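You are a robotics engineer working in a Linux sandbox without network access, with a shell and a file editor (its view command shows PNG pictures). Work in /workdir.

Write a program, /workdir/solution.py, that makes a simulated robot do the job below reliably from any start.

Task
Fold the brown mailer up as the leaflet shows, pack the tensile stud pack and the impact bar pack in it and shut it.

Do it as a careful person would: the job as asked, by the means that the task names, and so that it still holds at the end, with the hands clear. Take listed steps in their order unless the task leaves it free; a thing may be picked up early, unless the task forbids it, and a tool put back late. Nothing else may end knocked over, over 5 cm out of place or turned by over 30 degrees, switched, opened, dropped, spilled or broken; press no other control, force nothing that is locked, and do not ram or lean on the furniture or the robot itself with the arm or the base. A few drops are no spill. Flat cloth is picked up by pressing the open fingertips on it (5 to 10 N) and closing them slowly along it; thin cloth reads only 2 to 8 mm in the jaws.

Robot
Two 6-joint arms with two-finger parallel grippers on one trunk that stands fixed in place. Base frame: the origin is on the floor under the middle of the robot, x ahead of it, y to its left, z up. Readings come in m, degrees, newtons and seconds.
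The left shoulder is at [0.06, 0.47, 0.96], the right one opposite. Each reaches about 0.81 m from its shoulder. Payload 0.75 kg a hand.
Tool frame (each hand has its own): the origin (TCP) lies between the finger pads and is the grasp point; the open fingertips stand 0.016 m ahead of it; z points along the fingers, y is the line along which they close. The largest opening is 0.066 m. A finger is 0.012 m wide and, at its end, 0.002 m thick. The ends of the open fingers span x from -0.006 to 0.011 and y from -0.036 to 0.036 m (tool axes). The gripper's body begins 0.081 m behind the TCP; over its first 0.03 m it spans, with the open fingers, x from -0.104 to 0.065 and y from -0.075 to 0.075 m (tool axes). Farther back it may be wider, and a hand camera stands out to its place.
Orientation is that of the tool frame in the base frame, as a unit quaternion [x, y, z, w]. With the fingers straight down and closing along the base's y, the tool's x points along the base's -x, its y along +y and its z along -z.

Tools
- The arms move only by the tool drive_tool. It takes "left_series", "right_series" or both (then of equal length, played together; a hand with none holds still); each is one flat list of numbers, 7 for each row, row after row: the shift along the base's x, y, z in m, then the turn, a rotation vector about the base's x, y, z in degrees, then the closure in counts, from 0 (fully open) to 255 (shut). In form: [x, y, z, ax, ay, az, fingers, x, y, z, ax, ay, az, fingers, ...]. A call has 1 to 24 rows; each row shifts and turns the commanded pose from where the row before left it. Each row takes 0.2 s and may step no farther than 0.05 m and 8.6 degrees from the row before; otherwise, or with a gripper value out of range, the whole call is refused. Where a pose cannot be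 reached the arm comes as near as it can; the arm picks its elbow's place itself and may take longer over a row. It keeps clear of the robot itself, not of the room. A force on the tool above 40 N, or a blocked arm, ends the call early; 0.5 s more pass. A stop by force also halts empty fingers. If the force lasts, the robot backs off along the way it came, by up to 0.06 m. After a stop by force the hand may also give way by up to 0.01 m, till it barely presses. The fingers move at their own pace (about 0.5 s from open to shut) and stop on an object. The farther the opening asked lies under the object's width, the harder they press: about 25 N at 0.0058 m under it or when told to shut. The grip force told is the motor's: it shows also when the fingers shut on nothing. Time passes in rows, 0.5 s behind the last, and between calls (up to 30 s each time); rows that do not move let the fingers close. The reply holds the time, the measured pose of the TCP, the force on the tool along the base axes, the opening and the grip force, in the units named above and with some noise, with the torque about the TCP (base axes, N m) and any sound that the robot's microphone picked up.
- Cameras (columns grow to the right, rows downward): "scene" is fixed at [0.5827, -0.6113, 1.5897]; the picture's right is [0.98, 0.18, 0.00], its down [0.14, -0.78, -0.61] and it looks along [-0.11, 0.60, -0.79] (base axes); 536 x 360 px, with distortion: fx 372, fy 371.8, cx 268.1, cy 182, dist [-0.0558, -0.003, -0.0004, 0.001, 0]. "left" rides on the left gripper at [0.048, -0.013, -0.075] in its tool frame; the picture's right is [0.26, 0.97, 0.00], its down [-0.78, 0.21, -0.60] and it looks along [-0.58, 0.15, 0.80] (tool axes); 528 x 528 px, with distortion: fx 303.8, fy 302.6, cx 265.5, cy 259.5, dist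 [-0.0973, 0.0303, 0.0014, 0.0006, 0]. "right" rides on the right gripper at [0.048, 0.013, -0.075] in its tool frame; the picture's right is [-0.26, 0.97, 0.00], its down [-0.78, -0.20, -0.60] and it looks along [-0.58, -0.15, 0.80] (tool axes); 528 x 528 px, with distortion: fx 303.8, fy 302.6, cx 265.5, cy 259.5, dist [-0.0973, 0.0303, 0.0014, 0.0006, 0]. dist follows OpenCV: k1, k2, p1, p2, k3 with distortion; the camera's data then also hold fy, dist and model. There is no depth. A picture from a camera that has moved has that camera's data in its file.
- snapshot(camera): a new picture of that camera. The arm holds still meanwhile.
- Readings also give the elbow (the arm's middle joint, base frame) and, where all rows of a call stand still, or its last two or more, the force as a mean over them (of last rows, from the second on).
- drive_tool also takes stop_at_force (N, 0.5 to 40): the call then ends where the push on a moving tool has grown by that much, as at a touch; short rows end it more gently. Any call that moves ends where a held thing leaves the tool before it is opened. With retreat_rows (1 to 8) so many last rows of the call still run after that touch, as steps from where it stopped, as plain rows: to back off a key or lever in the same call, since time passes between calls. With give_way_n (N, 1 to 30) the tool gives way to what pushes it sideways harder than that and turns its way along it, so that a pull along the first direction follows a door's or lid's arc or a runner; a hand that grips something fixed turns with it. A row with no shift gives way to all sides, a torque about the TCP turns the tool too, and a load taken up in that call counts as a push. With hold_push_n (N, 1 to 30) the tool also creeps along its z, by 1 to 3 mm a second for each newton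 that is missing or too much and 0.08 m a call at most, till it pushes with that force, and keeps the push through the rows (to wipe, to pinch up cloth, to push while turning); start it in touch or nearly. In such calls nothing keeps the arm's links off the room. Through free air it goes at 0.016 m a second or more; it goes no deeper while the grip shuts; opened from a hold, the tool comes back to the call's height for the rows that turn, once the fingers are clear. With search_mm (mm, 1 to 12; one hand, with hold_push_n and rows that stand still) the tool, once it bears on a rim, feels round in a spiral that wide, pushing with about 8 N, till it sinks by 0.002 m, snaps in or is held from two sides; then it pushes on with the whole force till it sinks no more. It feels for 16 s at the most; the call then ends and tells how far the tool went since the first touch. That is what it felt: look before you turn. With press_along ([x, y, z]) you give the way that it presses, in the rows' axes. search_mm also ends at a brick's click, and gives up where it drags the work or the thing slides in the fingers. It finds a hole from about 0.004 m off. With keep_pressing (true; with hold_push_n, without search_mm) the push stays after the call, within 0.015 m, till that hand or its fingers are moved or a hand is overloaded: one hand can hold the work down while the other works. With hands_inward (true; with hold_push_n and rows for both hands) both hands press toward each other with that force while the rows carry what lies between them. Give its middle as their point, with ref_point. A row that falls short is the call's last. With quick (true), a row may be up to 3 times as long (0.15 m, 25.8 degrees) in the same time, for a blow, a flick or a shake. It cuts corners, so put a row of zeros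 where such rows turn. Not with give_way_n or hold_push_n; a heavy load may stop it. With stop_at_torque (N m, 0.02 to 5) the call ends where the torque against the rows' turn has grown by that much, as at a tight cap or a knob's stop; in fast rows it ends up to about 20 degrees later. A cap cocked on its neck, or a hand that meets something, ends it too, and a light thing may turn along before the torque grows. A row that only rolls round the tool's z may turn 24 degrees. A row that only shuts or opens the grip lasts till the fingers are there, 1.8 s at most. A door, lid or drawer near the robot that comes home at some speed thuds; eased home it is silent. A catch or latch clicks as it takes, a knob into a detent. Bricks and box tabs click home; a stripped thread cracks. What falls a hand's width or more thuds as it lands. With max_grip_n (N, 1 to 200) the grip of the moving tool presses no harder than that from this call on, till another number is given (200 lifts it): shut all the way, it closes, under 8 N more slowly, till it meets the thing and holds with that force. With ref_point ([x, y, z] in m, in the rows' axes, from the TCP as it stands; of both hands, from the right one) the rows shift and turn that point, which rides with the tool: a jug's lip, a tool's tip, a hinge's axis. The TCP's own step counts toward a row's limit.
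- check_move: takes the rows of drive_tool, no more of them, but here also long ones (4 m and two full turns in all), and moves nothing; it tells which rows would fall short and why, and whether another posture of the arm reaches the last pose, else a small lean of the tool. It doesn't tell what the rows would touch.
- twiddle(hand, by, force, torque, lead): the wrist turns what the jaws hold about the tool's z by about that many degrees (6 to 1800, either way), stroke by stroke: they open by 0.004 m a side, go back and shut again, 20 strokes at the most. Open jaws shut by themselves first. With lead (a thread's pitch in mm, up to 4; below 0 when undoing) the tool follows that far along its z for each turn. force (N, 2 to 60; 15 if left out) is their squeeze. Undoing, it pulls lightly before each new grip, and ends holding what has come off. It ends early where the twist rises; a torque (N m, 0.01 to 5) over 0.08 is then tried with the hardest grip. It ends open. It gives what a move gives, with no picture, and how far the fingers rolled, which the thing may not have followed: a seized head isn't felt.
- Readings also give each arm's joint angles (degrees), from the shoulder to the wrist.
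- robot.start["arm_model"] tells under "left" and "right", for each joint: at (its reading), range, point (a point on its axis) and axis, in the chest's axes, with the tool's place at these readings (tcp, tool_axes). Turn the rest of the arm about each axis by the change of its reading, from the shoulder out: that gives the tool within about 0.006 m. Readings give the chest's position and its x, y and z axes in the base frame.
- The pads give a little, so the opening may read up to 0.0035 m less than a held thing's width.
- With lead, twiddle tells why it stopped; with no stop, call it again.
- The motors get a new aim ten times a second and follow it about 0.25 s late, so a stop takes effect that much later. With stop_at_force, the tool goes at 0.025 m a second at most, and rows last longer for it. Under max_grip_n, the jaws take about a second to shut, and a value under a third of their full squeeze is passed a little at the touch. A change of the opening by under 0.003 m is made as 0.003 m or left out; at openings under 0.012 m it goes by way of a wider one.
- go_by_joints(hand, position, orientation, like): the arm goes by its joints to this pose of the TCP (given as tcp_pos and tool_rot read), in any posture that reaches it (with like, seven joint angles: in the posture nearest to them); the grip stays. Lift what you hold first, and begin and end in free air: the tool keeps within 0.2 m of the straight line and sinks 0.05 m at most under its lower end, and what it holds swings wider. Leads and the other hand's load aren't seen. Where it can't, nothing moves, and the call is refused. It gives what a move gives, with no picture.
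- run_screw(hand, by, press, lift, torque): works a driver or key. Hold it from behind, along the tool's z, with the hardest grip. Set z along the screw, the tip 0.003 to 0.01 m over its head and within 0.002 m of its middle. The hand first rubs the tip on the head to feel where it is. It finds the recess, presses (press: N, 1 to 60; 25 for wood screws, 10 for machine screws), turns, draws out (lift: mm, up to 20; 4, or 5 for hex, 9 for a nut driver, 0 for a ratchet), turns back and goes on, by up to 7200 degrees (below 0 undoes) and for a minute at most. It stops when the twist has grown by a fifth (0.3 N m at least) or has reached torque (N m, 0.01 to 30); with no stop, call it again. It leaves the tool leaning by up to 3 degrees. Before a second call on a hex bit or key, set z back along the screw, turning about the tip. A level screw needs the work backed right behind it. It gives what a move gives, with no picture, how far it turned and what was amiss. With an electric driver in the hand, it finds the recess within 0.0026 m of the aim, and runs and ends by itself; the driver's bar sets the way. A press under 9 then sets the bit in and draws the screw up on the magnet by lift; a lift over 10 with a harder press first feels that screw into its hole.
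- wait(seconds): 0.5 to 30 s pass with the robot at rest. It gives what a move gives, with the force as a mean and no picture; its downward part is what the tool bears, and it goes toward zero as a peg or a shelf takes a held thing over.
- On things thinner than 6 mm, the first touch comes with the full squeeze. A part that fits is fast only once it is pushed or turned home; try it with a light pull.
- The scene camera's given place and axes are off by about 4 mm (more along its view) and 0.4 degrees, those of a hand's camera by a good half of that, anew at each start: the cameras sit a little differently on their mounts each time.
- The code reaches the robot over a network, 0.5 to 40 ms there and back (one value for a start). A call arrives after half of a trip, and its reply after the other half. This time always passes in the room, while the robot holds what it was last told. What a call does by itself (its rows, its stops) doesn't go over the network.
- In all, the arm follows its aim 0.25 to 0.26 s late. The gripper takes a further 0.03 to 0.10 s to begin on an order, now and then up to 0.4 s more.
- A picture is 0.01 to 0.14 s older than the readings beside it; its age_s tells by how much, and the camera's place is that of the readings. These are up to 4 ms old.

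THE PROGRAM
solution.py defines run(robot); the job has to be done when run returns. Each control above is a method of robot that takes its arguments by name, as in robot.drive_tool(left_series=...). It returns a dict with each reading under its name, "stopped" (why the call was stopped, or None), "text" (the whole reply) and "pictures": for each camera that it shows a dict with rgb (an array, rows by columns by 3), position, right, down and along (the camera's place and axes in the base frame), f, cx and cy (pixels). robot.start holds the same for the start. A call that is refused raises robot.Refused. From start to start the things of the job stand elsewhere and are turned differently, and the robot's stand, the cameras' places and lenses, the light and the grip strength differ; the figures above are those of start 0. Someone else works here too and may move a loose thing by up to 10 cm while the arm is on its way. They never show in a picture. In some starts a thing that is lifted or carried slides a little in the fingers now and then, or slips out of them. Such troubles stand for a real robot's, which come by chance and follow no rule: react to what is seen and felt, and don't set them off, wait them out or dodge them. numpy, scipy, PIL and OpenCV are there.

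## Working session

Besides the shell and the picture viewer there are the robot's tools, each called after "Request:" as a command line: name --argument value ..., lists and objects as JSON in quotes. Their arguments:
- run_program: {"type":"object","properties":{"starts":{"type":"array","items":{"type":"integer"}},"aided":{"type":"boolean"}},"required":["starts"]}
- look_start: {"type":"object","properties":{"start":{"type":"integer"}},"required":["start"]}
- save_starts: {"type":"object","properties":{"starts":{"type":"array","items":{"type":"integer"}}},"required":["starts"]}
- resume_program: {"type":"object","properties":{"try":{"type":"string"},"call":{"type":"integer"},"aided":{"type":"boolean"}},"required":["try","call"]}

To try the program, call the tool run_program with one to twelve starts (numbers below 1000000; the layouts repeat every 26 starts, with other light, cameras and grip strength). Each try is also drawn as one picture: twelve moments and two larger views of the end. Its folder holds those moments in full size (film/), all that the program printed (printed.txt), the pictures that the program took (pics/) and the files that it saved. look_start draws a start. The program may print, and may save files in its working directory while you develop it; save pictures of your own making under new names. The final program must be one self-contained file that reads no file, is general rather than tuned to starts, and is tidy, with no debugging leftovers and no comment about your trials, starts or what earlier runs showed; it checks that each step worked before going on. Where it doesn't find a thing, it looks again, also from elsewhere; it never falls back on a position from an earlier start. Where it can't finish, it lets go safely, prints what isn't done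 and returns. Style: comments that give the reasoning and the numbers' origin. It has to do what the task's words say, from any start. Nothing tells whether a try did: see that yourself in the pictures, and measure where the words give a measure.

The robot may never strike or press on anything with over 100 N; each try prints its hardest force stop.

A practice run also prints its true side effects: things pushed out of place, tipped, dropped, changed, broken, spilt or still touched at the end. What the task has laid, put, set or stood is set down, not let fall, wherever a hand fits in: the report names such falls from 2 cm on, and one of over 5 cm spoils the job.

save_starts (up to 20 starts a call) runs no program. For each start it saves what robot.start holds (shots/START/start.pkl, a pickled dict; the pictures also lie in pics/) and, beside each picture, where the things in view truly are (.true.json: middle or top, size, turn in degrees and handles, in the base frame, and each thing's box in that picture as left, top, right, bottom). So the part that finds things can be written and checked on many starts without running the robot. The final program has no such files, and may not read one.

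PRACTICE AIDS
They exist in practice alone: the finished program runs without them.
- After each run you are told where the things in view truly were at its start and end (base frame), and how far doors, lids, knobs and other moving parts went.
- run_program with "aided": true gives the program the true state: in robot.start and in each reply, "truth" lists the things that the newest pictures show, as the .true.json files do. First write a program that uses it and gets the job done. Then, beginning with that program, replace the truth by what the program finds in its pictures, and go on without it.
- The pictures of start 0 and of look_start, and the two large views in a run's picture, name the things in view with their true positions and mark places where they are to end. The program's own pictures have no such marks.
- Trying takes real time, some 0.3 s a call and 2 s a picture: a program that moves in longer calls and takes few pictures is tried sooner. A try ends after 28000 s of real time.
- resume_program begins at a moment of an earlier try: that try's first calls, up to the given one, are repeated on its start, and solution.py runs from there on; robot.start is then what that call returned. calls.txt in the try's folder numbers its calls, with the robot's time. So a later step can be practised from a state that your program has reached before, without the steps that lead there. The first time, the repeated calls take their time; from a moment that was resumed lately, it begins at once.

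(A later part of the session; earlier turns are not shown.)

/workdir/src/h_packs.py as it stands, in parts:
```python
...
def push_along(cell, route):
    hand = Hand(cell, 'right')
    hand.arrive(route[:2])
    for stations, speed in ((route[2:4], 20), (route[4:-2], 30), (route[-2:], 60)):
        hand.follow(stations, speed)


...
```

```bash
cd /workdir && sed -n 405,560p runs/117_start278/log.txt | cut -c1-260
```

```text
469 tow_mailer:2592<position:2620 l [-59.7 189.3 191.2] e[0.3 0.2 0.3] F[-1.  -1.3 -0.3] w14
470 travel:1048<go_to_lookout:1471<look:1514 l [-99.8  65.9 279. ] e[-0.2  0.3 -2.1] F[-0.9 -0.9  0.8] w66
471 travel:1048<go_to_lookout:1471<look:1514 r [193.3 -84.5 190.3] e[-0.3 -0.5 -0.1] F[-1.2  1.5 -1.7] w66
    share track 0.89 809 [308.9 191.8 -66.6]
    share track 0.9 808 [308.9 191.8 -66.6]
  look 475 box [308.9 191.8 -66.6] front=12 back=76 lid=-27
===== raise the front wall call 475 t 825
476 travel:1048<arrive:1065<hold_along:1743 l [-15.8  17.1  79.3] e[-2.9  5.1  8. ] F[ 25.5   6.1 -59.5] w0
477 travel:1048<arrive:1065<hold_along:1743 l [-12.4  11.4  70.6] e[ 0.5 -0.6 -0.6] F[-2.7 -0.8  1.5] w0
478 arrive:1067<hold_along:1743<raise_front:2115 l [-6.4 11.8 32.7] e[ 0.3 -0.2  0.9] F[ 2.4  0.8 -8.4] w0
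    share fitted 0.91 442 [309.  192.  -66.5]
481 touch_down:1735<hold_along:1745<raise_front:2115 l [-0.7 11.7  8.3] e[ 1.3 -0.3  0.2] F[ 0.7  0.5 -4.6] w0
482 settle:1059<touch_down:1736<hold_along:1745 l [-0.8 11.7  8.1] e[ 1.2 -0.3  0. ] F[ 0.7  0.5 -4.3] w0
483 settle:1059<touch_down:1736<hold_along:1745 l [-0.9 11.6  8.1] e[ 1.1 -0.4 -0. ] F[ 0.8  0.6 -4.4] w0
484 touch_down:1737<hold_along:1745<raise_front:2115 l [-2.3 12.   2.4] e[-0.3  0.   0.2] F[1.  0.3 0.2] w0
485 touch_down:1738<hold_along:1745<raise_front:2115 l [-2.4 12.3  1.8] e[-0.4  0.3 -0.3] F[ -0.3  -0.2 -19.1] w0
486 travel:1048<arrive:1065<raise_front:2117 r [  77.3 -125.1   72.4] e[-0.7  0.3  0.4] F[ 0.7 -1.  -1.5] w62
487 arrive:1067<raise_front:2117<action:3634 l [-2.5 12.2  1.8] e[-0.5  0.2 -0.3] F[ -0.3  -0.3 -19. ] w0 r [  76.5 -125.7    2.5] e[-1.5 -0.3  0.5] F[ 2.8 -2.   1.8] w62
488 settle:1059<arrive:1068<raise_front:2117 r [  77.  -126.2    1.9] e[-1.  -0.8 -0.1] F[-0.7  0.7 -1. ] w62
489 settle:1059<arrive:1068<raise_front:2117 r [  77.2 -126.4    2.8] e[-0.8 -1.   0.8] F[-0.6  0.7 -0.8] w62
490 settle:1059<arrive:1068<raise_front:2117 r [  77.5 -125.7    1.9] e[-0.5 -0.3 -0.1] F[ 3.2 -2.7  1.8] w62
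491 raise_front:2119<action:3634 l [-6.  15.7  1.9] e[-4.   3.7 -0.2] F[  4.6  -4.7 -24.5] w0 r [ 93.  -54.3  44.3] e[15.  16.9 -2.6] F[ 1.5 -4.1  4.3] w44
492 raise_front:2119<action:3634 l [-5.9 15.8  1.8] e[-3.9  3.8 -0.3] F[  4.1  -3.  -24.1] w0 r [ 75.8 -30.5  26.8] e[ 5.4  2.5 -5.9] F[ 1.3 -1.6  0.8] w14
493 raise_front:2119<action:3634 l [-6.1 15.8  1.8] e[-4.1  3.8 -0.3] F[  3.1  -3.1 -22.1] w0 r [ 79.9 -24.9  22.6] e[ 9.9  4.3 -7.3] F[ 1.4 -1.8  1.7] w14
494 overfold:1886<raise_front:2120<action:3634 l [-6.  15.8  1.8] e[-4.   3.8 -0.3] F[  2.5  -3.2 -20.9] w0 r [ 89.2 -21.2  14.3] e[ 9.3  3.7 -8.3] F[ 1.8 -2.3  0.6] w14
496 raise_front:2122<action:3634 l [-5.9 15.5  1.8] e[-3.9  3.5 -0.3] F[  3.   -1.5 -21.9] w0 r [ 78.3 -82.3  45.5] e[0.3 1.9 2.1] F[ 3.5 -3.6  2.2] w50
497 leave:1075<raise_front:2123<action:3634 l [-5.9 15.5  1.8] e[-3.9  3.5 -0.3] F[  3.   -1.5 -21.9] w0 r [ 78.5 -91.7 115. ] e[0.5 2.5 1.6] F[ 2.6 -2.8  1.2] w50
498 leave:1075<raise_front:2124<action:3634 l [-14.4  13.1  70.8] e[-1.4  1.1 -0.5] F[ 1.6 -0.1 -0.3] w0
499 travel:1048<go_to_lookout:1471<look:1514 l [-24.1  37.1 230.6] e[-1.1 -0.5 -1.2] F[-1.9 -0.6  5.4] w66
500 travel:1048<go_to_lookout:1471<look:1514 r [238.5 -43.7 156.3] e[ 0.3 -1.   0. ] F[-0.7  0.7 -1.7] w66
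    share track 0.85 553 [315.2 198.8 -62.3]
    share track 0.94 672 [315.1 198.6 -62.3]
  look 504 box [315.1 198.6 -62.3] front=12 back=74 lid=-27
===== raise the front wall call 504 t 918
505 travel:1048<arrive:1065<hold_along:1743 l [-16.4  13.   71. ] e[-0.5  1.  -0.3] F[-0.1 -0.6  0.9] w0
506 arrive:1067<hold_along:1743<raise_front:2115 l [-9.  12.3 32.4] e[0.7 0.3 0.6] F[ 1.7  0.4 -4.2] w0
    share fitted 0.91 426 [315.1 198.7 -62.4]
509 touch_down:1735<hold_along:1745<raise_front:2115 l [-3.6 11.7  8.2] e[ 1.4 -0.3  0.1] F[ 1.   0.7 -2.3] w0
510 settle:1059<touch_down:1736<hold_along:1745 l [-4.1 11.9  7.5] e[ 0.9 -0.1 -0.6] F[-1.5 -0.3  1.5] w0
511 touch_down:1737<hold_along:1745<raise_front:2115 l [-6.2 11.9  2.4] e[-1.2 -0.1  0.3] F[ 1.5  0.3 -1.3] w0
512 touch_down:1738<hold_along:1745<raise_front:2115 l [-6.3 12.2  1.9] e[-1.3  0.2 -0.2] F[  0.3  -0.3 -22.1] w0
513 travel:1048<arrive:1065<raise_front:2117 r [146.7 -65.9  96.9] e[91.7 59.4 24.9] F[  86.9 -167.1  126.9] w62
514 travel:1048<arrive:1065<raise_front:2117 r [  53.5 -126.4   71.8] e[-1.5 -1.  -0.2] F[-1.7  2.3 -1. ] w62
515 arrive:1067<raise_front:2117<action:3634 l [-6.3 12.2  1.9] e[-1.3  0.2 -0.2] F[  0.5  -0.2 -22. ] w0 r [  54.5 -125.7    2. ] e[-0.5 -0.3  0. ] F[ 0.6 -0.1  1.2] w62
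516 raise_front:2119<action:3634 l [-9.8 17.4  1.7] e[-4.8  5.4 -0.4] F[  5.5  -5.8 -27.3] w0 r [ 53.8 -95.7  26.5] e[ -1.2 -24.5 -20.5] F[-2.  10.5  3.9] w47
  !! 517 stopped in row 8 (right hand): the force on the tool passed its limit at 40 N (the readings are from after the stop); the commanded pose is now the measured one
517 raise_front:2119<action:3634 l [-13.   22.9   2.1] e[-8.  10.9 -0. ] F[  9.6  -6.  -33.5] w0 r [ 38.5 -73.3  12.7] e[ -8.9 -40.4 -20. ] F[ 25.5 -15.5  31.7] w19
FAILED 517 stopped in row 8 (right hand): the force on the tool passed its limit at 40 N (the readings are from after the stop) ['action:3634', 'raise_front:2119', 'follow:1022', 'move:1015', 'move:674', 'drive:603', 'after_stop:626']
518 free:3513<let_go:3520<let_go:3631 l [-12.9  22.9   2. ] e[ 0.   0.  -0.1] F[-1.1 -0.2  5.1] w0
519 leave:1075<free:3516<let_go:3520 l [-25.7  21.3  72.8] e[-2.7 -1.6  1.4] F[0.9 1.  4.2] w0
520 free:3513<let_go:3520<let_go:3631 r [ 38.5 -73.2  12.7] e[-0.   0.1  0. ] F[ 0.1 -0.1  0. ] w19
  !! 521 stopped in row 6 (right hand): the held thing left the tool; the commanded pose is now the measured one
521 leave:1075<free:3516<let_go:3520 r [ 80.7 -84.8  67.5] e[ 3.   0.5 -2. ] F[-0.1 -0.7  0.1] w13
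522 leave:1075<free:3516<let_go:3520 l [-25.2  21.1  74.1] e[-2.2 -1.8  2.7] F[ 3.6  1.9 -3.8] w0 r [ 80.9 -86.5  67.1] e[ 3.2 -1.2 -2.4] F[-2.3  1.8 -2.1] w13
524 travel:1048<go_to_lookout:1471<look:1514 l [-64.4  99.5 208.3] e[0.5 0.1 1. ] F[-0.2  0.7  2. ] w66
526 travel:1048<go_to_lookout:1471<look:1514 r [220.4 -88.5 138.6] e[-0.8  0.1  0.2] F[-0.2  0.8 -0.9] w66
    share track 0.15 529 [323.4 182.9 -57.4]
    share track 0.21 734 [323.  184.6 -57.5]
    share track 0.19 248 [318.4 189.9 -57.5]
    share track 0.34 768 [321.2 184.6 -57.8]
    share track 0.1 235 [391.  161.9 -55.7]
    share track 0.12 729 [391.7 161.8 -55.4]
    share track 0.13 580 [384.5 166.1 -56.1]
    share track 0.16 780 [383.  165.5 -56.4]
  look 530 box [321.2 184.6 -57.8] front=51 back=49 lid=-47 lw=-3
531 travel:1048<arrive:1065<slide_blank:2540 l [-124.7    8.8   70. ] e[-2.1 -0.6 -1.2] F[-0.9 -0.6  0.6] w0
    share fitted 0.41 592 [323.3 181.9 -57.6]
    share fitted 0.44 595 [325.4 179.  -57.5]
534 touch_down:1735<slide_blank:2543<position:2620 l [-127.8    0.3    8.5] e[0.2 0.3 0.3] F[-0.1 -0.4 -3.8] w0
535 touch_down:1737<slide_blank:2543<position:2620 l [-129.8   -0.8    2.2] e[-1.8 -0.8  0.1] F[ 1.2  0.2 -4.8] w0
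536 touch_down:1738<slide_blank:2543<position:2620 l [-129.8   -0.7    1.7] e[-1.8 -0.7 -0.4] F[  0.7   0.  -15.4] w0
537 travel:1048<arrive:1065<slide_blank:2540 r [153.3 -19.6  66.7] e[1.  0.9 0.7] F[-0.1 -0.3  0.2] w0
538 touch_down:1735<slide_blank:2543<position:2620 r [128.1  -0.3   9.8] e[ 0.1 -0.3  0.2] F[ 0.9 -1.5  2.9] w0
539 touch_down:1737<slide_blank:2543<position:2620 r [127.    0.5   5. ] e[-1.   0.5  1.4] F[-0.9  2.1 -0.9] w0
540 touch_down:1738<slide_blank:2543<position:2620 r [127.    0.4   4.1] e[-1.   0.4  0.4] F[ -0.8   1.9 -14.4] w0
541 slide_blank:2551<position:2620 l [-134.8   17.5    1.6] e[-1.  -0.9 -0.1] F[-0.4  5.5 -6.9] w0 r [122.2  -1.7   3.6] e[ 0.6 -1.9 -0.4] F[ -6.8   4.2 -18. ] w0
542 slide_blank:2551<position:2620 l [-139.6   35.3    1.6] e[-0.7 -1.5 -0.2] F[-0.2  6.5 -5.2] w0 r [115.7   0.2   3.7] e[ 1.1 -0.3 -0.4] F[ -8.2   6.4 -16.9] w0
543 slide_blank:2551<position:2620 l [-144.8   57.6    1.7] e[-1.5  2.6 -0.1] F[ 0.6  4.3 -7.9] w0 r [106.2   1.2   3.7] e[-0.6  0.4 -0.4] F[ -5.9   1.  -13.4] w0
544 slide_blank:2555<position:2620 l [-137.3   64.9   70.1] e[-0.1 -0.1 -0.7] F[-0.3  0.1  3.5] w0 r [125.4 -23.5  66.1] e[-0.6  0.5  0.2] F[ 1.4 -2.5  0.4] w0
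545 travel:1048<go_to_lookout:1471<look:1514 l [-96.4  27.5 286.1] e[-0.5 -0.8  0.2] F[ 1.9  0.9 -2.7] w66
546 travel:1048<go_to_lookout:1471<look:1514 r [211.   16.5 204.8] e[-0.7 -0.8  0.6] F[-3.   4.3 -3.5] w66
    share track 0.52 788 [343.  193.  -69.8]
    share track 0.71 784 [343.7 193.3 -69.8]
  look 550 box [343.7 193.3 -69.8] front=39 back=66 lid=-40 lfe=-5 rfe=-5
===== raise the front wall call 550 t 1030
551 travel:1048<arrive:1065<hold_along:1743 l [-15.   28.4  71.3] e[0.9 0.4 0.1] F[-2.6 -1.4  3.6] w0
552 arrive:1067<hold_along:1743<raise_front:2115 l [-9.  27.9 31.8] e[ 0.7 -0.1  0.1] F[ 0.2  0.3 -1.2] w0
    share fitted 0.74 433 [344.2 194.4 -69.9]
555 touch_down:1735<hold_along:1745<raise_front:2115 l [-4.6 28.4  8.3] e[0.4 0.4 0.2] F[ 1.9  0.8 -7.5] w0
556 touch_down:1737<hold_along:1745<raise_front:2115 l [-4.6 27.1  2.3] e[ 0.4 -0.9  0.2] F[ 1.5  1.3 -1.1] w0
557 touch_down:1738<hold_along:1745<raise_front:2115 l [-4.8 27.5  2. ] e[ 0.2 -0.5 -0.1] F[ -0.    0.3 -18.8] w0
558 travel:1048<arrive:1065<raise_front:2117 r [  54.5 -112.4   97.4] e[-0.5  1.5  0.1] F[-0.8  0.3 -1.4] w62
559 arrive:1067<raise_front:2117<action:3634 l [-4.8 27.5  1.9] e[ 0.2 -0.5 -0.2] F[ -1.   -0.2 -17.3] w0 r [  54.2 -114.4   28.6] e[-0.8 -0.5  1.3] F[ 1.9 -1.2  1.8] w62
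560 settle:1059<arrive:1068<raise_front:2117 r [  55.2 -115.6   26.6] e[ 0.2 -1.7 -0.7] F[-0.4  0.6  0.1] w62
561 settle:1059<arrive:1068<raise_front:2117 r [  54.3 -114.5   27.4] e[-0.7 -0.6  0.1] F[ 1.1 -0.6  0.8] w62
562 raise_front:2119<action:3634 l [-4.8 27.3  2. ] e[ 0.2 -0.7 -0.1] F[ -0.4  -3.7 -17.1] w0 r [ 64.4 -57.5  48.7] e[ 9.4 13.7  1.8] F[-0.4  0.1 -0.8] w44
563 raise_front:2119<action:3634 l [-4.8 27.4  2. ] e[ 0.2 -0.6 -0.1] F[ -0.2  -1.6 -18.3] w0 r [ 54.3 -32.   24.3] e[ 6.8  0.9 -8.4] F[ 3.  -2.8  3.4] w14
564 raise_front:2119<action:3634 l [-4.9 27.3  2. ] e[ 0.1 -0.7 -0.1] F[ -0.5  -1.4 -19. ] w0 r [ 59.  -24.   19.4] e[ 12.    5.3 -10.5] F[-0.2 -0.3  3.2] w14
565 overfold:1886<raise_front:2120<action:3634 l [-4.9 27.4  2. ] e[ 0.1 -0.6 -0.1] F[ -0.4  -1.2 -19.6] w0 r [ 68.4 -22.7   7.2] e[  9.4   1.3 -12.2] F[ 3.  -2.9  2.2] w14
567 raise_front:2122<action:3634 l [-4.9 27.2  2. ] e[ 0.1 -0.8 -0.1] F[ -1.7  -0.4 -15.7] w0 r [ 54.4 -84.   43.8] e[-0.6  0.2  0.4] F[ 1.7 -1.3  1.9] w50
568 leave:1075<raise_front:2123<action:3634 l [-4.9 27.1  2. ] e[ 0.1 -0.9 -0.1] F[ -1.7  -0.4 -15.3] w0 r [ 55.4 -94.  114.1] e[0.4 0.2 0.8] F[ 1.  -0.8  2.2] w50
569 leave:1075<raise_front:2124<action:3634 l [-16.4  29.   70.7] e[-0.4  1.  -0.5] F[1.1 0.2 0.7] w0
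570 travel:1048<go_to_lookout:1471<look:1514 l [-95.8  28.7 286.4] e[-0.   0.1  0.5] F[ 0.2  0.1 -0.2] w66
571 travel:1048<go_to_lookout:1471<look:1514 r [200.  -33.8 173.6] e[-20.1 -13.9  -9.5] F[ 3.8  4.8 17.6] w66
572 travel:1048<go_to_lookout:1471<look:1514 r [220.4 -20.7 183.2] e[ 0.2 -0.8  0.1] F[ 0.4 -0.5 -1.1] w66
    share track 0.8 609 [343.4 194.1 -69.9]
    share track 0.88 849 [343.  193.8 -69.8]
  look 576 box [343.  193.8 -69.8] front=20 back=66 lid=-29
===== raise the front wall call 576 t 1120
577 travel:1048<arrive:1065<hold_along:1743 l [-15.4  27.8  72.1] e[ 0.6 -0.2  0.9] F[-1.4 -0.6  1.5] w0
578 arrive:1067<hold_along:1743<raise_front:2115 l [-9.7 28.3 32.6] e[0.  0.3 0.8] F[ 0.5  0.1 -2. ] w0
    share fitted 0.89 510 [343.5 193.9 -70. ]
581 touch_down:1735<hold_along:1745<raise_front:2115 l [-5.4 27.9  7. ] e[-0.4 -0.1 -1.1] F[ 0.9  0.4 -1.7] w0
582 touch_down:1737<hold_along:1745<raise_front:2115 l [-4.6 27.1  2.4] e[ 0.4 -0.9  0.3] F[-0.5  0.3  1.3] w0
583 touch_down:1738<hold_along:1745<raise_front:2115 l [-4.6 27.4  1.9] e[ 0.4 -0.6 -0.3] F[ -1.4  -0.3 -17. ] w0
584 travel:1048<arrive:1065<raise_front:2117 r [  55.4 -121.4   78. ] e[ 0.4  2.  -1.5] F[ 1.5 -1.5  1.9] w62
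585 arrive:1067<raise_front:2117<action:3634 l [-4.7 27.4  1.9] e[ 0.3 -0.6 -0.2] F[ -0.4   0.2 -18.5] w0 r [  54.7 -123.    10.7] e[-0.3  0.4  1.1] F[ 1.2 -0.9  0.9] w62
586 settle:1059<arrive:1068<raise_front:2117 r [  54.6 -123.4   10.1] e[-0.4  0.   0.6] F[-2.1  1.7 -1.5] w62
587 raise_front:2119<action:3634 l [-4.7 27.3  1.9] e[ 0.3 -0.7 -0.2] F[ -0.2  -3.5 -18.8] w0 r [ 51.9 -74.   48. ] e[-3.1 -2.8  1.1] F[2.8 2.8 2.6] w45
588 raise_front:2119<action:3634 l [-4.8 27.4  1.9] e[ 0.2 -0.6 -0.2] F[ -0.1  -1.6 -18.5] w0 r [ 50.4 -30.8  32.4] e[ 3.   2.1 -0.3] F[-2.7  2.9 -5.6] w14
589 raise_front:2119<action:3634 l [-4.9 27.4  1.9] e[ 0.1 -0.6 -0.2] F[ -0.8  -1.6 -18.5] w0 r [ 49.7 -27.9  29.7] e[ 2.7  1.3 -0.2] F[-2.7  4.3 -2.3] w14
590 overfold:1881<raise_front:2120<action:3634 l [-4.9 27.7  1.7] e[ 0.1 -0.3 -0.4] F[ -0.9  -2.2 -18.6] w0 r [ 49.9 -25.3  27.1] e[2.9 0.4 1.6] F[-3.8  5.7 -9.8] w14
591 overfold:1881<raise_front:2120<action:3634 l [-4.8 27.7  1.7] e[ 0.2 -0.3 -0.4] F[ -1.2  -2.5 -18.2] w0 r [ 49.7 -24.3  25.6] e[2.7 0.8 0.8] F[ -6.4   8.3 -10.9] w14
592 overfold:1886<raise_front:2120<action:3634 l [-4.8 27.6  1.8] e[ 0.2 -0.4 -0.3] F[ -1.3  -2.3 -18.5] w0 r [ 49.7 -25.2  26.6] e[ 0.  -0.9  0.9] F[-5.4  7.9 -9.7] w14
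594 raise_front:2122<action:3634 l [-4.9 27.5  1.8] e[ 0.1 -0.5 -0.3] F[ -1.6  -0.5 -15.8] w0 r [ 54.6 -84.   44.1] e[-0.4  0.3  0.7] F[ 1.  -0.9  0.9] w50
595 leave:1075<raise_front:2123<action:3634 l [-4.9 27.5  1.8] e[ 0.1 -0.5 -0.3] F[ -1.6  -0.5 -15.8] w0 r [ 54.7 -93.6 114.1] e[-0.3  0.6  0.7] F[-1.5  1.2 -2.1] w50
596 leave:1075<raise_front:2124<action:3634 l [-15.9  28.5  70.4] e[ 0.   0.5 -0.9] F[-0.  -0.2  1.6] w0
597 travel:1048<go_to_lookout:1471<look:1514 l [-96.3  28.3 287. ] e[-0.5 -0.3  1.2] F[ 1.5  0.9 -1.6] w66
598 travel:1048<go_to_lookout:1471<look:1514 r [241.4 -56.  123.2] e[-0.1 -0.9  0.9] F[-0.5  1.1  0.1] w66
    share track 0.85 641 [343.1 194.3 -69.6]
    share track 0.89 900 [343.1 194.3 -69.6]
  look 602 box [343.1 194.3 -69.6] front=85 back=65 lid=-28 lfe=-11 rfe=-12
DONE raise the front wall
MARK fold the right ears in call 602 t 1213
603 travel:1048<park:1052<tow_mailer:2587 r [ 482.1 -193.2  261. ] e[-0.6  0.1 -1.9] F[ 0.6 -2.1  2.4] w66
604 travel:1048<arrive:1065<close_in:2598 l [ 30.9 -71.  103.3] e[2.9 0.1 1.3] F[-1.4 -0.  -2. ] w36
605 arrive:1067<close_in:2598<tow_mailer:2588 l [ 26.5 -68.1  71.8] e[-1.5  0.2 -0.4] F[ 0.5 -0.2  1.8] w36
606 settle:1059<arrive:1068<close_in:2598 l [ 26.6 -69.6  70.2] e[-1.4 -1.2 -2. ] F[-0.2  0.1  3. ] w36
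607 settle:1059<arrive:1068<close_in:2598 l [ 29.5 -68.2  73.1] e[1.5 0.1 1. ] F[ 0.6  0.2 -1.9] w36
608 settle:1059<arrive:1068<close_in:2598 l [ 27.3 -68.   72.6] e[-0.7  0.4  0.4] F[-0.1 -0.2  0.4] w36
    share fitted 0.92 369 [343.6 194.3 -69.6]
611 close_in:2600<tow_mailer:2588<position:2620 l [ 27.6 -65.5  37.3] e[-0.4 -0.5 -0. ] F[ 0.9  0.5 -1.6] w36
612 grip:1080<pinch:1084<close_in:2602 l [ 26.3 -65.   36.2] e[-1.7  0.1 -1.2] F[-0.  -0.2  2. ] w2
613 tow_mailer:2589<position:2620 l [ 63.  -93.5  36.7] e[-1.3 -0.3 -0.6] F[0.3 0.1 0.1] w2
614 grip:1080<release:1090<tow_mailer:2591 l [ 26.6 -66.4  36.3] e[-1.4 -1.4 -1.1] F[ 0.7  0.7 -0.4] w14
615 tow_mailer:2592<position:2620 l [ 27.7 -71.6 107.3] e[-0.3  0.1  0.2] F[ 0.4  0.1 -0.1] w14
616 travel:1048<go_to_lookout:1471<look:1514 l [-152.9  -38.8  246.4] e[-0.5  0.  -0.3] F[-0.4  0.7  2.6] w66
617 travel:1048<go_to_lookout:1471<look:1514 r [209.9  13.8 202.2] e[-0.6  0.6 -0. ] F[ 0.9 -0.2  2. ] w66
    share track 0.89 936 [343.8 125.1 -93.8]
    share track 0.9 937 [343.8 125.1 -93.8]
  look 621 box [343.8 125.1 -93.8] front=84 back=65 lid=-28 lfe=-12 rfe=-11
===== fold the right ears in call 621 t 1250
622 travel:1048<arrive:1065<hold_along:1743 l [-34.6  -0.4  75.8] e[-4.6 -0.4  4.4] F[  3.1   1.4 -10. ] w0
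623 travel:1048<arrive:1065<hold_along:1743 l [-30.7   0.6  70.8] e[-0.7  0.6 -0.6] F[-0.6 -1.3  1.1] w0
624 arrive:1067<hold_along:1743<hold_down:1755 l [-29.7  -0.7  32.5] e[ 0.3 -0.7  1.1] F[ 1.   1.5 -2.7] w0
625 settle:1059<arrive:1068<hold_along:1743 l [-30.6  -0.3  31.5] e[-0.6 -0.3  0.1] F[ 0.3  0.2 -0.1] w0
```

```bash
cd /workdir && grep -n "def push_board" -A75 src/h_packs.py; grep -n "def room_made" -B3 -A14 src/h_packs.py; grep -n "def folding_room" -A20 src/h_packs.py
```

```text
621:def push_board(cell, merit, far, down=3):
622-    """Pushes the board by the middle of that side whose shift has most merit. The board is 10 mm thick and the hand
623-    may come to rest 5 mm too high, so the fingertips go nearly down to the bench."""
624-    normal, half = max(((cell.board[:3, k] * sign, BOARD_SIZE[k] / 2) for k in (0, 1) for sign in (1, -1)),
625-                       key=lambda side: merit(-side[0] * far))
626-    Hand(cell, 'left').park()
627-    step = -normal * far
628-    way = push_way(cell, cell.board[:3, 3] + normal * half, normal, lambda share: shift(step * share), 7.5, down)
629-    # The packs ride on the board, so a hand that keeps its orientation is as near to them at the end as all along.
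630-    push_along(cell, Hand(cell, 'right').plan(way, rigid=True, extra=[pack.cloud + step for pack in cell.packs]))
631-    cell.board = shift(step) @ cell.board
632-
633-
634-def make_room(cell):
635-    downs = iter((3, 5, 7))
636-
637-    def push():
638-        before = cell.board
639-        push_board(cell, lambda way: folding_room(shift(way) @ before),
640-                   BOARD_PUSH - distance(before, cell.board_home), next(downs))
641-        pushed = shift((cell.board - before)[:3, 3])
642-        for pack in cell.packs:
643-            pack.pose = pushed @ pack.pose
644-            see_pack(cell, pack)  # this also shows where the board has truly got to
645-        cell.board_pushed = cell.board_pushed + (cell.board - before)[:3, 3]
646-        look(cell, slack=40)
647-
648-    repeat_until(partial(room_made, cell), push, 3, 'the board does not move')
649-
650-
651-def restore_board(cell):
652-    """Undoes the push that made room, if the board has since got near the limit."""
653-    for name in HANDS:
654-        Hand(cell, name).park()
655-    check_board(cell, cell.snapshot('scene'))
656-    if cell.board_pushed.any() and distance(cell.board, cell.board_home) > 43:
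657-        push_board(cell, lambda way: -way @ cell.board_pushed, min(norm(cell.board_pushed), BOARD_PUSH))
658-        Hand(cell, 'right').park()
659-
660-
614-    return level_gap(laid(places, *footprint(dict(back=85, front=85))), board, BOARD_SIZE / 2).min()
615-
616-
617:def room_made(cell):
618-    return folding_room(cell.board) > 0 or distance(cell.board, cell.board_home) > BOARD_PUSH - 7
619-
620-
621-def push_board(cell, merit, far, down=3):
622-    """Pushes the board by the middle of that side whose shift has most merit. The board is 10 mm thick and the hand
623-    may come to rest 5 mm too high, so the fingertips go nearly down to the bench."""
624-    normal, half = max(((cell.board[:3, k] * sign, BOARD_SIZE[k] / 2) for k in (0, 1) for sign in (1, -1)),
625-                       key=lambda side: merit(-side[0] * far))
626-    Hand(cell, 'left').park()
627-    step = -normal * far
628-    way = push_way(cell, cell.board[:3, 3] + normal * half, normal, lambda share: shift(step * share), 7.5, down)
629-    # The packs ride on the board, so a hand that keeps its orientation is as near to them at the end as all along.
630-    push_along(cell, Hand(cell, 'right').plan(way, rigid=True, extra=[pack.cloud + step for pack in cell.packs]))
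631-    cell.board = shift(step) @ cell.board
611:def folding_room(board):
612-    """How far the board stays from the mailer's open sides at the places where it is folded."""
613-    places = vec((345, 185, -62), (360, 70, -86))
614-    return level_gap(laid(places, *footprint(dict(back=85, front=85))), board, BOARD_SIZE / 2).min()
615-
616-
617-def room_made(cell):
618-    return folding_room(cell.board) > 0 or distance(cell.board, cell.board_home) > BOARD_PUSH - 7
619-
620-
621-def push_board(cell, merit, far, down=3):
622-    """Pushes the board by the middle of that side whose shift has most merit. The board is 10 mm thick and the hand
623-    may come to rest 5 mm too high, so the fingertips go nearly down to the bench."""
624-    normal, half = max(((cell.board[:3, k] * sign, BOARD_SIZE[k] / 2) for k in (0, 1) for sign in (1, -1)),
625-                       key=lambda side: merit(-side[0] * far))
626-    Hand(cell, 'left').park()
627-    step = -normal * far
628-    way = push_way(cell, cell.board[:3, 3] + normal * half, normal, lambda share: shift(step * share), 7.5, down)
629-    # The packs ride on the board, so a hand that keeps its orientation is as near to them at the end as all along.
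630-    push_along(cell, Hand(cell, 'right').plan(way, rigid=True, extra=[pack.cloud + step for pack in cell.packs]))
631-    cell.board = shift(step) @ cell.board
```

```bash
cd /workdir && grep -n "  look\|=====\|^place\|^move" runs/117_start278/log.txt | sed -n 1,60p | cut -c1-200; grep -n "def raise_front" -B2 -A50 src/f_folding.py
```

```text
40:  look 83 box [246.  160.1 -44.5] 
42:===== make room call 83 t 164
57:  look 101 box [245.9 160.4 -44.5] 
72:  look 119 box [246.2 160.3 -44.5] 
88:  look 138 box [246.1 160.5 -44.5] 
98:  look 148 box [245.8 160.3 -44.4] 
99:===== make room call 148 t 254
115:  look 167 box [246.1 160.4 -44.5] 
130:  look 185 box [246.2 160.1 -44.4] 
145:  look 203 box [246.  160.3 -44.5] 
155:  look 213 box [246.1 160.2 -44.5] 
158:===== bring the impact bar pack within reach call 213 t 343
165:move aside imp 1 [ 530. -200.  746.] 0
186:move in imp 3 [362.  19. 751.] 5
189:===== bring the tensile stud pack within reach call 244 t 394
196:move aside ten 3 [ 605. -245.  746.] 40
216:move in ten 29 [373.  51. 751.] -85
236:  look 294 box [245.6 119.4 -45.8] 
237:===== loosen the front wall call 294 t 471
259:  look 317 box [246.2 119.1 -45.9] front=9
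265:  look 324 box [245.4 119.1 -45.8] front=10
290:  look 349 box [236.1  98.  -56. ] front=9
291:===== raise the back wall call 349 t 569
320:  look 379 box [234.9  97.7 -55.2] front=9 back=6
338:  look 397 box [234.1  98.1 -54.9] front=9 back=33
365:  look 426 box [234.5  97.  -54.6] front=10 back=76 lid=-24
382:  look 443 box [274.1 148.3 -60.7] front=10 back=76 lid=-25
396:  look 459 box [296.  176.1 -64.3] front=10 back=76 lid=-27
410:  look 475 box [308.9 191.8 -66.6] front=12 back=76 lid=-27
411:===== raise the front wall call 475 t 825
437:  look 504 box [315.1 198.6 -62.3] front=12 back=74 lid=-27
438:===== raise the front wall call 504 t 918
469:  look 530 box [321.2 184.6 -57.8] front=51 back=49 lid=-47 lw=-3
488:  look 550 box [343.7 193.3 -69.8] front=39 back=66 lid=-40 lfe=-5 rfe=-5
489:===== raise the front wall call 550 t 1030
512:  look 576 box [343.  193.8 -69.8] front=20 back=66 lid=-29
513:===== raise the front wall call 576 t 1120
536:  look 602 box [343.1 194.3 -69.6] front=85 back=65 lid=-28 lfe=-11 rfe=-12
555:  look 621 box [343.8 125.1 -93.8] front=84 back=65 lid=-28 lfe=-12 rfe=-11
556:===== fold the right ears in call 621 t 1250
579:  look 646 box [344.4 125.4 -93.9] front=84 back=62 lid=-28 lfe=-12 rfe=-12 rbe=90
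593:  look 662 box [348.1 128.4 -89.9] front=74 back=63 lid=-29 lfe=-11 rfe=97 rbe=91
611:  look 680 box [344.3  68.7 -93.5] front=74 back=63 lid=-28 lfe=-11 rfe=97 rbe=91
612:===== fold the left ears in call 680 t 1396
632:  look 702 box [343.8  69.3 -93.6] front=74 back=62 lid=-28 lfe=-11 lbe=92 rfe=96 rbe=91
648:  look 720 box [344.5  69.2 -93.5] front=75 back=63 lid=-27 lfe=98 lbe=92 rfe=96 rbe=91 riw=3
651:===== roll the right wall in call 720 t 1508
671:  look 741 box [344.9  69.3 -93.7] front=75 back=63 lid=-28 lfe=97 lbe=93 rfe=96 rbe=91 riw=18
680:  look 750 box [344.5  69.8 -93.5] front=75 back=63 lid=-28 lfe=97 lbe=93 rfe=96 rbe=91 row=42 riw=18
689:  look 759 box [344.3  69.9 -93.6] front=77 back=63 lid=-28 lfe=98 lbe=93 rfe=95 rbe=91 row=42 riw=18
693:  look 763 box [343.5  70.3 -93.4] front=82 back=83 lid=-30 lfe=99 lbe=94 rfe=94 rbe=91 row=42 riw=18
697:  look 767 box [344.   70.6 -93.6] front=86 back=86 lid=-30 lfe=99 lbe=94 rfe=93 rbe=90 row=42 riw=18
727:  look 798 box [357.9  94.7 -94.3] front=86 back=82 lid=-29 lfe=98 lbe=93 rfe=93 rbe=90 row=88 rwt=81 riw=99
738:  look 809 box [358.4  94.6 -94.2] front=87 back=87 lid=-29 lfe=98 lbe=92 rfe=93 rbe=90 row=90 rwt=81 riw=99
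741:===== roll the left wall in call 809 t 1657
762:  look 831 box [356.4  95.  -94.7] front=88 back=85 lid=-28 lfe=97 lbe=92 liw=17 rfe=90 rbe=90 row=90 rwt=81 riw=99
774:  look 843 box [358.6  93.5 -94.2] front=88 back=86 lid=-29 lfe=97 lbe=92 low=42 liw=19 rfe=90 rbe=90 row=90 rwt=81 riw=99
798:  look 867 box [355.5  79.8 -94.6] front=89 back=88 lid=-29 lfe=97 lbe=92 low=88 lwt=80 liw=99 rfe=90 rbe=90 row=90 rwt=81 riw=99
815:  look 884 box [353.8  66.  -90.5] front=89 back=88 lid=-29 lfe=90 lbe=90 low=88 lwt=80 liw=99 rfe=90 rbe=90 row=90 rwt=81 riw=99
816:===== pack the tensile stud pack call 884 t 1799
391-
392-
393:def raise_front(cell):
394-    hand, plan = Hand(cell, 'right'), plan_front_sweep(cell)
395-    need(plan.cost < 1.5 * BLOCKED, 'there is no room at the front wall')
396-    hold_along(hand.other, plan.holding, 22)
397-    route = plan.route
398-    hand.arrive(route[:2])
399-    for stations, speed in ((route[2:7], 50), (route[7:-2], 35), (route[-2:-1], 25)):
400-        hand.follow(stations, speed)
401-    overfold(hand, route[-4:], 'front', vec(plan.x - 8, -BASE_Y, 0), -EY, 44, 145, 8)
402-    cell.angles['front'] = 85
403-    hand.follow(route[-3:-9:-1], loaded=False)
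404-    hand.leave((0, -10, 70))
405-    hand.other.leave()
406-    look(cell, {'front': (10, 104), LEFT.front_ear: (-24, 4), RIGHT.front_ear: (-24, 4)})
407-
408-
409-# ----------------------------------------------------------------------------------------------------------------------
410-# Leaflet, step 3: the ears
411-# ----------------------------------------------------------------------------------------------------------------------
412-
413-def ear_way(cell, side, name):
414-    """Shut fingers push an ear round to 152 degrees, 43 mm from its crease."""
415-    start, wall_sign = cell.angles[name], 1 if name == side.back_ear else -1
416-
417-    def at(angle, gap=0., **options):
418-        angles, height = {name: angle}, np.interp(angle, (40, 100), (20, 26))
419-        point, normal = outer_face(cell.angles_with(angles), name, side.sign * (EAR_X + 43),
420-                                   wall_sign * (BASE_Y + height), gap)
421-        facing = ANY_TURN[:, :, 2] @ normal  # the fingers should point at the card, so that their tip touches it
422-        cost = (outside(facing, -.1) / .08) ** 2 if gap else (outside(facing, .2) / .25) ** 2 * (angle < 75)
423-        return Waypoint(point, normal=normal, angles=angles, force=normal * 1.4 * (not gap), cost=cost, **options)
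424-
425-    pushes = [at(angle, touch=(name,)) for angle in (*np.linspace(start + 12, 146, 8), 152)]
426-    for push in pushes[1:3]:  # a finger's flank on the ear's upper edge would jam it and turn the whole mailer
427-        flank = hand_gaps(push.T, 0, card_points(IDENTITY, cell.angles_with(push.angles), (name,)))[0]
428-        push.cost += (outside(flank, 0) / 1.3) ** 2
429-    return [at(start, 14 + .3 * max(-start, 0), back=back) for back in (60, 25, 0)] + pushes
430-
431-
432-def open_ears(cell, side):
433-    return [name for name in side.ears if cell.angles[name] < 75]
434-
435-
436-def fold_ears(cell, side):
437-    hand, ears = Hand(cell, side.hand), open_ears(cell, side)
438-    ahead, stations = copy.copy(cell), []
439-    for name in ears:
440-        stations += Hand(ahead, side.hand).plan(ear_way(ahead, side, name), avoid=())
441-        ahead.angles = ahead.angles_with({name: 90})
442-    hold_down(hand.other, [(-side.sign * x, 0, (x - 30) / 30) for x in (30, 50, 70)], hand.room_for(stations), 12)
443-    for name in ears:
```

```bash
cd /workdir && sed -n 1,330p src/g_placing.py
```

```text
# ----------------------------------------------------------------------------------------------------------------------
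# Where the mailer lies. The arms reach round it only in some places, so it is moved between the stages of the job.
# ----------------------------------------------------------------------------------------------------------------------

STAGES = ('loosen', 'back', 'front', 'sides', 'close')
# The ranges (lowest, highest, tolerance) of x, y and yaw in which the planner finds room for a stage's moves.
WORKPLACES = dict(on_the_way=((260, 395, 10), (10, 200, 10), (-180, 180, 1)),
                  back=((240, 385, 10), (10, 235, 10), (-66, -8, 3)),
                  front=((335, 390, 8), (10, 210, 12), (-66, -46, 3)),
                  sides=((345, 385, 10), (25, 120, 10), (-94, -85, 2)),
                  close=((365, 385, 12), (35, 62, 10), (-88, -80, 3)))
PLACE_LOW, PLACE_STEP, PLACE_COUNT = vec(235, 5, -98), vec(10, 10, 4), (18, 24, 23)  # the places that are weighed


def laid(places, *points):
    """Points (x, y) of the box frame, with the mailer at each of these places (rows of x, y, yaw)."""
    x, y = vec(*points)[:, :2].T
    c, s = cos(places[:, 2:]), sin(places[:, 2:])
    return np.stack([places[:, :1] + c * x - s * y, places[:, 1:2] + s * x + c * y, 0 * c * x + BENCH_HEIGHT + 8], -1)


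def footprint(angles):
    T = panel_poses(angles)
    points = np.vstack([apply(T[name], fill_points(panel.outline, 18, 999)) for name, panel in PANELS.items()])
    return points[points[:, 2] < 25]


def low_things_gap(cell, places, *points):
    return np.min([box_gap(laid(places, *points), T, half + EZ * 20).min(1) for T, half in cell.low_things()], 0)


def plate_gap(places, ear):
    """By how much an ear misses the trunk's plate while its wall is folded."""
    points = np.vstack([card_points(IDENTITY, {PANELS[ear].parent: angle}, [ear]) for angle in range(30, 150, 6)])
    hull = cv2.convexHull(np.float32(points[points[:, 2] > 27, :2]))[:, 0]  # lower points pass under the plate
    return laid(places, *hull)[..., 0].min(1) - PLATE_EDGE


def place_cost(cell, places, stage):
    """How badly each of these places suits a stage."""
    def on_mat(*points):
        return apply(inverse(cell.mat), laid(places, *points))[..., :2]

    def beyond(value, tolerance, low=-np.inf, high=np.inf):
        return (outside(value, low, high) / tolerance) ** 2

    if stage == 'loosen':
        # Some spot of the front edge should overhang the mat and be clear of the trunk.
        spots = [(x, -FRONT_END) for x in FRONT_PRY_XS]
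        x, y, _ = np.moveaxis(laid(places, *spots), -1, 0)
        cost = np.minimum(beyond(on_mat(*spots)[..., 1], 3, high=-221), 7) + beyond(x - .3 * np.maximum(y, 0), 5, 205)
        return cost.min(1) + np.minimum(place_cost(cell, places, 'back'), 8)
    cost = sum(beyond(value, tolerance, *span) for value, (*span, tolerance) in zip(places.T, WORKPLACES[stage]))
    # The base has to rest on the bench, and on the mat where it is held down.
    cost = (cost + beyond(on_mat((BASE_X, -BASE_Y), (-BASE_X, -BASE_Y))[..., 1].min(1), 15, BENCH_EDGE - 30)
            + beyond(on_mat((60, 0), (-60, 0))[..., 1].min(1), 10, BENCH_EDGE + 20)
            + beyond(abs(on_mat((0, 0))[:, 0]).max(1), 25, high=160))
    if stage == 'back':  # the hand works at the wing's edge, between the leaflet and its own shoulder
        edge = wing_edge().point
        return (cost + beyond(on_mat(edge)[:, 0, 1], 5, high=118) + beyond(plate_gap(places, LEFT.back_ear), 10, -8)
                + beyond(norm(laid(places, edge)[:, 0, :2] - SHOULDER['left'][:2], axis=1), 10, 240))
    # The lid leans back towards the leaflet.
    cost = cost + beyond(on_mat((-137, 140), (137, 140))[..., 1].max(1), 10, high=215 if stage == 'front' else 170)
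    if stage == 'front':
        cost = (cost + beyond(places @ (1, 1, 3), 15, 0, 344) + beyond(plate_gap(places, LEFT.front_ear), 2, 8)
                + beyond(low_things_gap(cell, places, (80, -135)), 8, 25))
    if stage == 'sides':  # an edge right at the mat's rim is hard to pry
        at_rim = abs(abs(on_mat((SIDE_END, 0), (-SIDE_END, 0))).max(2) - 193) < 11
        cost = cost + 1.5 * at_rim.sum(1) + beyond(low_things_gap(cell, places, (235, 0)), 10, 30)
    return cost


def choose_place(cell, stages, shunned):
    """The way to where the mailer should lie for the first of these stages, and for the later ones if that costs
    little: no pose if it can stay, else one or two. `shunned` holds (pose, cost) of places found wanting."""
    here, outline = place_of(cell.box), footprint(cell.angles)
    places = PLACE_LOW + PLACE_STEP * np.indices(PLACE_COUNT).reshape(3, -1).T
    gaps = np.concatenate([low_things_gap(cell, some, *outline) for some in np.array_split(places, 20)])
    gap_here = low_things_gap(cell, here[None], *outline)[0]

    def apart(a, b):
        return norm((a - b) * (1, 1, 2.5), axis=-1)

    def cost_of(rows):
        now, *later = [place_cost(cell, rows, stage) for stage in stages]
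        return (now + sum(np.minimum(cost, 3) * .6 for cost in later)
                + sum(c * np.exp(-(apart(rows, place_of(T)) / 30) ** 2) for T, c in shunned))

    def passes(a, b):
        """Whether the straight way keeps off the board and the packs."""
        way = np.moveaxis((a + (b - a) * np.linspace(.1, 1, 10)[:, None, None] - PLACE_LOW) / PLACE_STEP, -1, 0)
        least = ndimage.map_coordinates(gaps.reshape(PLACE_COUNT), way, order=1, mode='nearest').min(0)
        return least >= min(gap_here - 1.5, 10)

    def effort(*way):
        return sum(2 + apart(a, b) / 150 for a, b in zip(way, way[1:]))

    cost = cost_of(places) + (outside(gaps, 20) / 8) ** 2 + BLOCKED * (gaps < 5)
    best, least_cost = [], cost_of(here[None])[0] + (outside(gap_here, 12) / 8) ** 2 * (cell.angles['back'] > 60)
    stopovers = places[passes(here, places) & (place_cost(cell, places, 'on_the_way') < 2)]
    for i in np.argsort(cost + effort(here, places))[:300]:
        way = [places[i]]
        if cost[i] + effort(here, *way) >= least_cost:
            break
        # The grid is too coarse to judge a way under 25 mm, and a move isn't exact enough to make one under 10 mm.
        if apart(here, places[i]) > 25 and not passes(here, places[i][None])[0]:
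            via = stopovers[passes(stopovers, places[i])]
            if not len(via):
                continue
            stopover = via[effort(here, via, places[i]).argmin()]
            way = [stopover] * int(apart(here, stopover) > 10) + way
        if cost[i] + effort(here, *way) < least_cost:
            best, least_cost = way, cost[i] + effort(here, *way)
    return [cell.lying_at(*place) for place in best]


def rehearse(cell, stage, box):
    """The planner's cost for a stage's tightest move, with the mailer at this pose and the arms parked."""
    ahead = copy.copy(cell)
    ahead.box, ahead.arms = box, {hand: copy.copy(arm) for hand, arm in cell.arms.items()}
    for hand, arm in ahead.arms.items():
        arm.q_goal = arm.chain.posture(PARK[hand]) - arm.offset
    if stage == 'loosen':
        return plan_front_pry(ahead).cost
    if stage == 'front':
        return plan_front_sweep(ahead).cost * .8  # the sum of two hands' costs
    ways = []
    if stage == 'back':
        ways = [('left', heave_way(6, 0)), ('left', back_way(38, 0))]
    if stage == 'sides':
        ways = [(side.hand, ear_way(ahead, side, name)) for side in SIDES for name in open_ears(ahead, side)]
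    return max((plan_turning(ahead, hand, way, avoid=()).cost for hand, way in ways), default=0)


def slide_blank(cell, target):
    """Both hands press on the flat blank and slide it: card on the mat has a friction of 0.35, fingers on card more."""
    start, press, hands = cell.box, 13, [Hand(cell, name) for name in HANDS]
    steps = int(norm(apply(target - start, (EX * 128, -EX * 128)), axis=1).max() / 25) + 1
    boxes = [between(start, target, share) for share in np.linspace(0, 1, steps + 1)]
    routes, avoid = [], ()
    for hand, side in zip(hands, SIDES):
        spots = [(side.sign * x, y, abs(x - 128) / 30 + abs(y) / 40) for x in (30, 70, 128, 185) for y in (-30, 0, 30)]
        way = [hold_way(spots, force=press, box=box)[k]
               for box, k in ((start, 0), (start, 2), (boxes[steps // 2], 2), (target, 2), (target, 0))]
        routes.append(hand.plan(way, rigid=True, avoid=avoid))
        avoid = hand.room_for(routes[-1][:2])
    spots, seats, drags = [route[1].point for route in routes], [], np.zeros((2, 3))
    for hand, route, spot in zip(hands, routes, spots):
        hand.arrive(route[:1])
        if not seats:
            glance(cell, hand.other.name)
        touch_down(hand, spot, press)
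        seats.append(inverse(start) @ hand.pose_at((*spot[:2], hand.point[2])))
    for before, after in zip(boxes, boxes[1:]):
        goals = {}
        for hand, spot, seat, drag in zip(hands, spots, seats, drags):
            way = apply(after - before, spot) @ start[:3, :3]
            force = .35 * press * way / max(norm(way), 4) + drag - EZ * press
            goals[hand.name] = [Goal(between(before, after, .15) @ seat, force), Goal(after @ seat, force)]
        cell.move(goals, speed=40)
        drags = np.clip(drags + [.5 * (hand.force - hand.arm.push @ start[:3, :3]) * LEVEL for hand in hands], -2, 2)
    for arm in cell.arms.values():
        arm.q_goal = arm.q
    cell.move({hand: [Goal(arm.goal, -EZ * press), Goal(arm.goal, ZERO), Goal(arm.goal @ shift(-EZ * 15)),
                      Goal(arm.goal @ shift(-EZ * 70))] for hand, arm in cell.arms.items()}, speed=80, free=True)
    cell.box = target
    look(cell, slack=30)


def tow_way(cell, target):
    """The mailer is taken by its front wall once that stands, else by its lid, and moved just clear of the mat."""
    states = [({}, shift(EZ * rise) @ between(cell.box, target, share))
              for share, rise in ((0, 0), (0, 2.5), (.33, 2.5), (.67, 2.5), (1, 2.5), (1, 0))]
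    away = [(back, ZERO) for back in (0, 35, 70)]
    if cell.angles['front'] > 65:
        grasps = [((x, -99), (sin(g), cos(g)), (g / 30) ** 2 + abs(x) / 60)
                  for x in (-55, -28, 28, 55) for g in range(-50, 51, 10)]
        return pinch_way(cell, 'front', grasps, states, away)
    grasps = [((sign * 60, 226), (-sign * sin(g), -cos(g)), (g / 40) ** 2)
              for sign in (-1, 1) for g in range(-20, 81, 10)]
    return pinch_way(cell, 'lid', grasps, states, away, (100, 60), touch=('tuck',) + WINGS)


def tow_mailer(cell, target):
    """Moves the mailer with either hand, all the way or as far as one grasp allows."""
    options = []
    for share in (1, .66, .4):
        for name in HANDS:
            goal = between(cell.box, target, share)
            route = plan_rigid(cell, name, tow_way(cell, goal), avoid=())
            options.append((route.cost + 40 * (1 - share), Hand(cell, name), route, goal))
        if min(option[0] for option in options) < 25:
            break
    cost, hand, route, goal = min(options, key=lambda option: option[0])
    need(cost < 1.5 * BLOCKED, 'there is no room to take hold of the mailer', NoRoom)
    hand.other.park()
    close_in(hand, route, hand.name)
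    hand.follow(route[3:9], 70, turn=20, free=True, hold=1)
    cell.box = goal
    hand.release()
    hand.follow(route[10:], 80, free=True)
    look(cell, slack=20)


def close_in(hand, route, watcher):
    """Takes hold of a panel along the first stations of a pinch_way."""
    hand.arrive(route[:2])
    glance(hand.cell, watcher)
    hand.follow(route[2:3], 80, free=True)
    hand.settle()
    hand.pinch()


def position(cell, stage, shunned):
    if stage == 'close' and cell.angles['lid'] > 25:  # the lid already covers the wall to take hold of
        return
    shunned, moves = list(shunned), 0
    while moves < 5:
        way = choose_place(cell, STAGES[STAGES.index(stage):], shunned)
        target = way[-1] if way else cell.box
        if len(shunned) < 7 and not any(np.allclose(target, T) for T, _ in shunned):
            cost = rehearse(cell, stage, target)
            if cost > 70:
                shunned.append((target, min(cost - 50, 200) / 6))
                continue
        if not way:
            return
        try:
            (tow_mailer if cell.angles['back'] > 60 else slide_blank)(cell, way[0])
        except NoRoom:
            shunned.append((target, 25))
        moves += 1
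```

```bash
cd /workdir && grep -n "BOARD_PUSH" src/*.py; grep -n "def push_along" -B1 -A22 src/h_packs.py; for d in runs/11[3-7]_*; do [ -f $d/log.txt ] || continue; n=$(grep -c "push_along.*push_board" $d/log.txt); [ $n -gt 0 ] && echo "$d $n $(grep -o 'board \[[^]]*\]' $d/log.txt | uniq | awk 'NR==1||NR==2||NR==3||NR==4' | tr '\n' ' ') ... $(grep -o 'board \[[^]]*\]' $d/log.txt | tail -1)"; done
```

```text
src/h_packs.py:608:BOARD_PUSH = 35  # well under the 50 mm that the board may end out of its place
src/h_packs.py:618:    return folding_room(cell.board) > 0 or distance(cell.board, cell.board_home) > BOARD_PUSH - 7
src/h_packs.py:640:                   BOARD_PUSH - distance(before, cell.board_home), next(downs))
src/h_packs.py:657:        push_board(cell, lambda way: -way @ cell.board_pushed, min(norm(cell.board_pushed), BOARD_PUSH))
312-
313:def push_along(cell, route):
314-    hand = Hand(cell, 'right')
315-    hand.arrive(route[:2])
316-    for stations, speed in ((route[2:4], 20), (route[4:-2], 30), (route[-2:], 60)):
317-        hand.follow(stations, speed)
318-
319-
320-class Nudge:
321-    """A push on one side of a pack near a corner. By the friction under it, the pack turns about a point beyond its
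322-    middle: by `angle`, or less where that would take it farther than `far`."""
323-
324-    def __init__(self, pack, axis, side, end, angle, far):
325-        self.normal, along = pack.pose[:3, axis] * side, pack.pose[:3, 1 - axis] * end
326-        lever = pack.size[1 - axis] / 2 - 11
327-        radius = norm(pack.size[:2] / 2) ** 2 / lever
328-        self.point = pack.centre + along * lever + self.normal * pack.size[axis] / 2 + EZ * pack.size[2] / 2
329-        self.centre, self.angle = pack.centre - along * radius, min(angle, np.degrees(far / radius))
330-        self.turn, self.effort = np.cross(self.normal, along) * self.angle, angle / 4
331-
332-    def motion(self, share=1.):
333-        return about(self.centre, self.turn * share)
334-
335-    def way(self, cell):
runs/113_start180 4 board [538. -19. 153.] board [557. -37. 147.] board [557. -36. 147.] board [556. -38. 147.]  ... board [558. -40. 147.]
runs/113_start185 4 board [554. -56. 136.] board [554. -55. 136.] board [574. -74. 136.] board [574. -75. 137.]  ... board [574. -74. 136.]
runs/113_start187 8 board [564. -73.  83.] board [565. -73.  83.] board [564. -75.  83.] board [559. -92.  80.]  ... board [559. -96.  80.]
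runs/115_start195 4 board [ 528. -166.   27.] board [ 527. -166.   27.] board [ 559. -154.   23.] board [ 558. -153.   23.]  ... board [ 558. -154.   23.]
runs/115_start198 4 board [518. -56. 136.] board [518. -55. 136.] board [546. -74. 140.] board [545. -75. 140.]  ... board [546. -75. 140.]
runs/115_start200 8 board [523. -38.  53.] board [530. -43.  53.] board [533. -45.  53.] board [533. -45.  52.]  ... board [533. -44.  52.]
runs/116_start206 4 board [536. -19. 153.] board [537. -19. 153.] board [568. -33. 155.] board [567. -33. 154.]  ... board [567. -36. 155.]
runs/116_start211 4 board [554. -55. 136.] board [553. -55. 136.] board [577. -76. 136.] board [575. -78. 136.]  ... board [577. -78. 136.]
runs/116_start213 4 board [566. -74.  84.] board [565. -74.  83.] board [ 567. -104.   88.] board [ 568. -103.   89.]  ... board [ 568. -105.   88.]
runs/116_start224 4 board [518. -55. 136.] board [517. -55. 136.] board [541. -76. 135.] board [540. -76. 135.]  ... board [549. -75. 133.]
runs/116_start226 8 board [523. -37.  53.] board [549. -57.  54.] board [550. -58.  54.] board [551. -58.  54.]  ... board [570. -59.  51.]
runs/116_start252 4 board [521. -38.  53.] board [547. -56.  54.] board [548. -57.  54.] board [547. -57.  54.]  ... board [546. -55.  53.]
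runs/117_start232 4 board [537. -20. 153.] board [563. -30. 153.] board [564. -29. 154.] board [563. -30. 153.]  ... board [563. -29. 154.]
runs/117_start278 24 board [524. -37.  53.] board [545. -53.  54.] board [545. -52.  54.] board [545. -53.  54.]  ... board [545. -52.  54.]
runs/117_start304 4 board [523. -37.  53.] board [524. -37.  53.] board [547. -55.  54.] board [548. -56.  54.]  ... board [547. -53.  53.]
```

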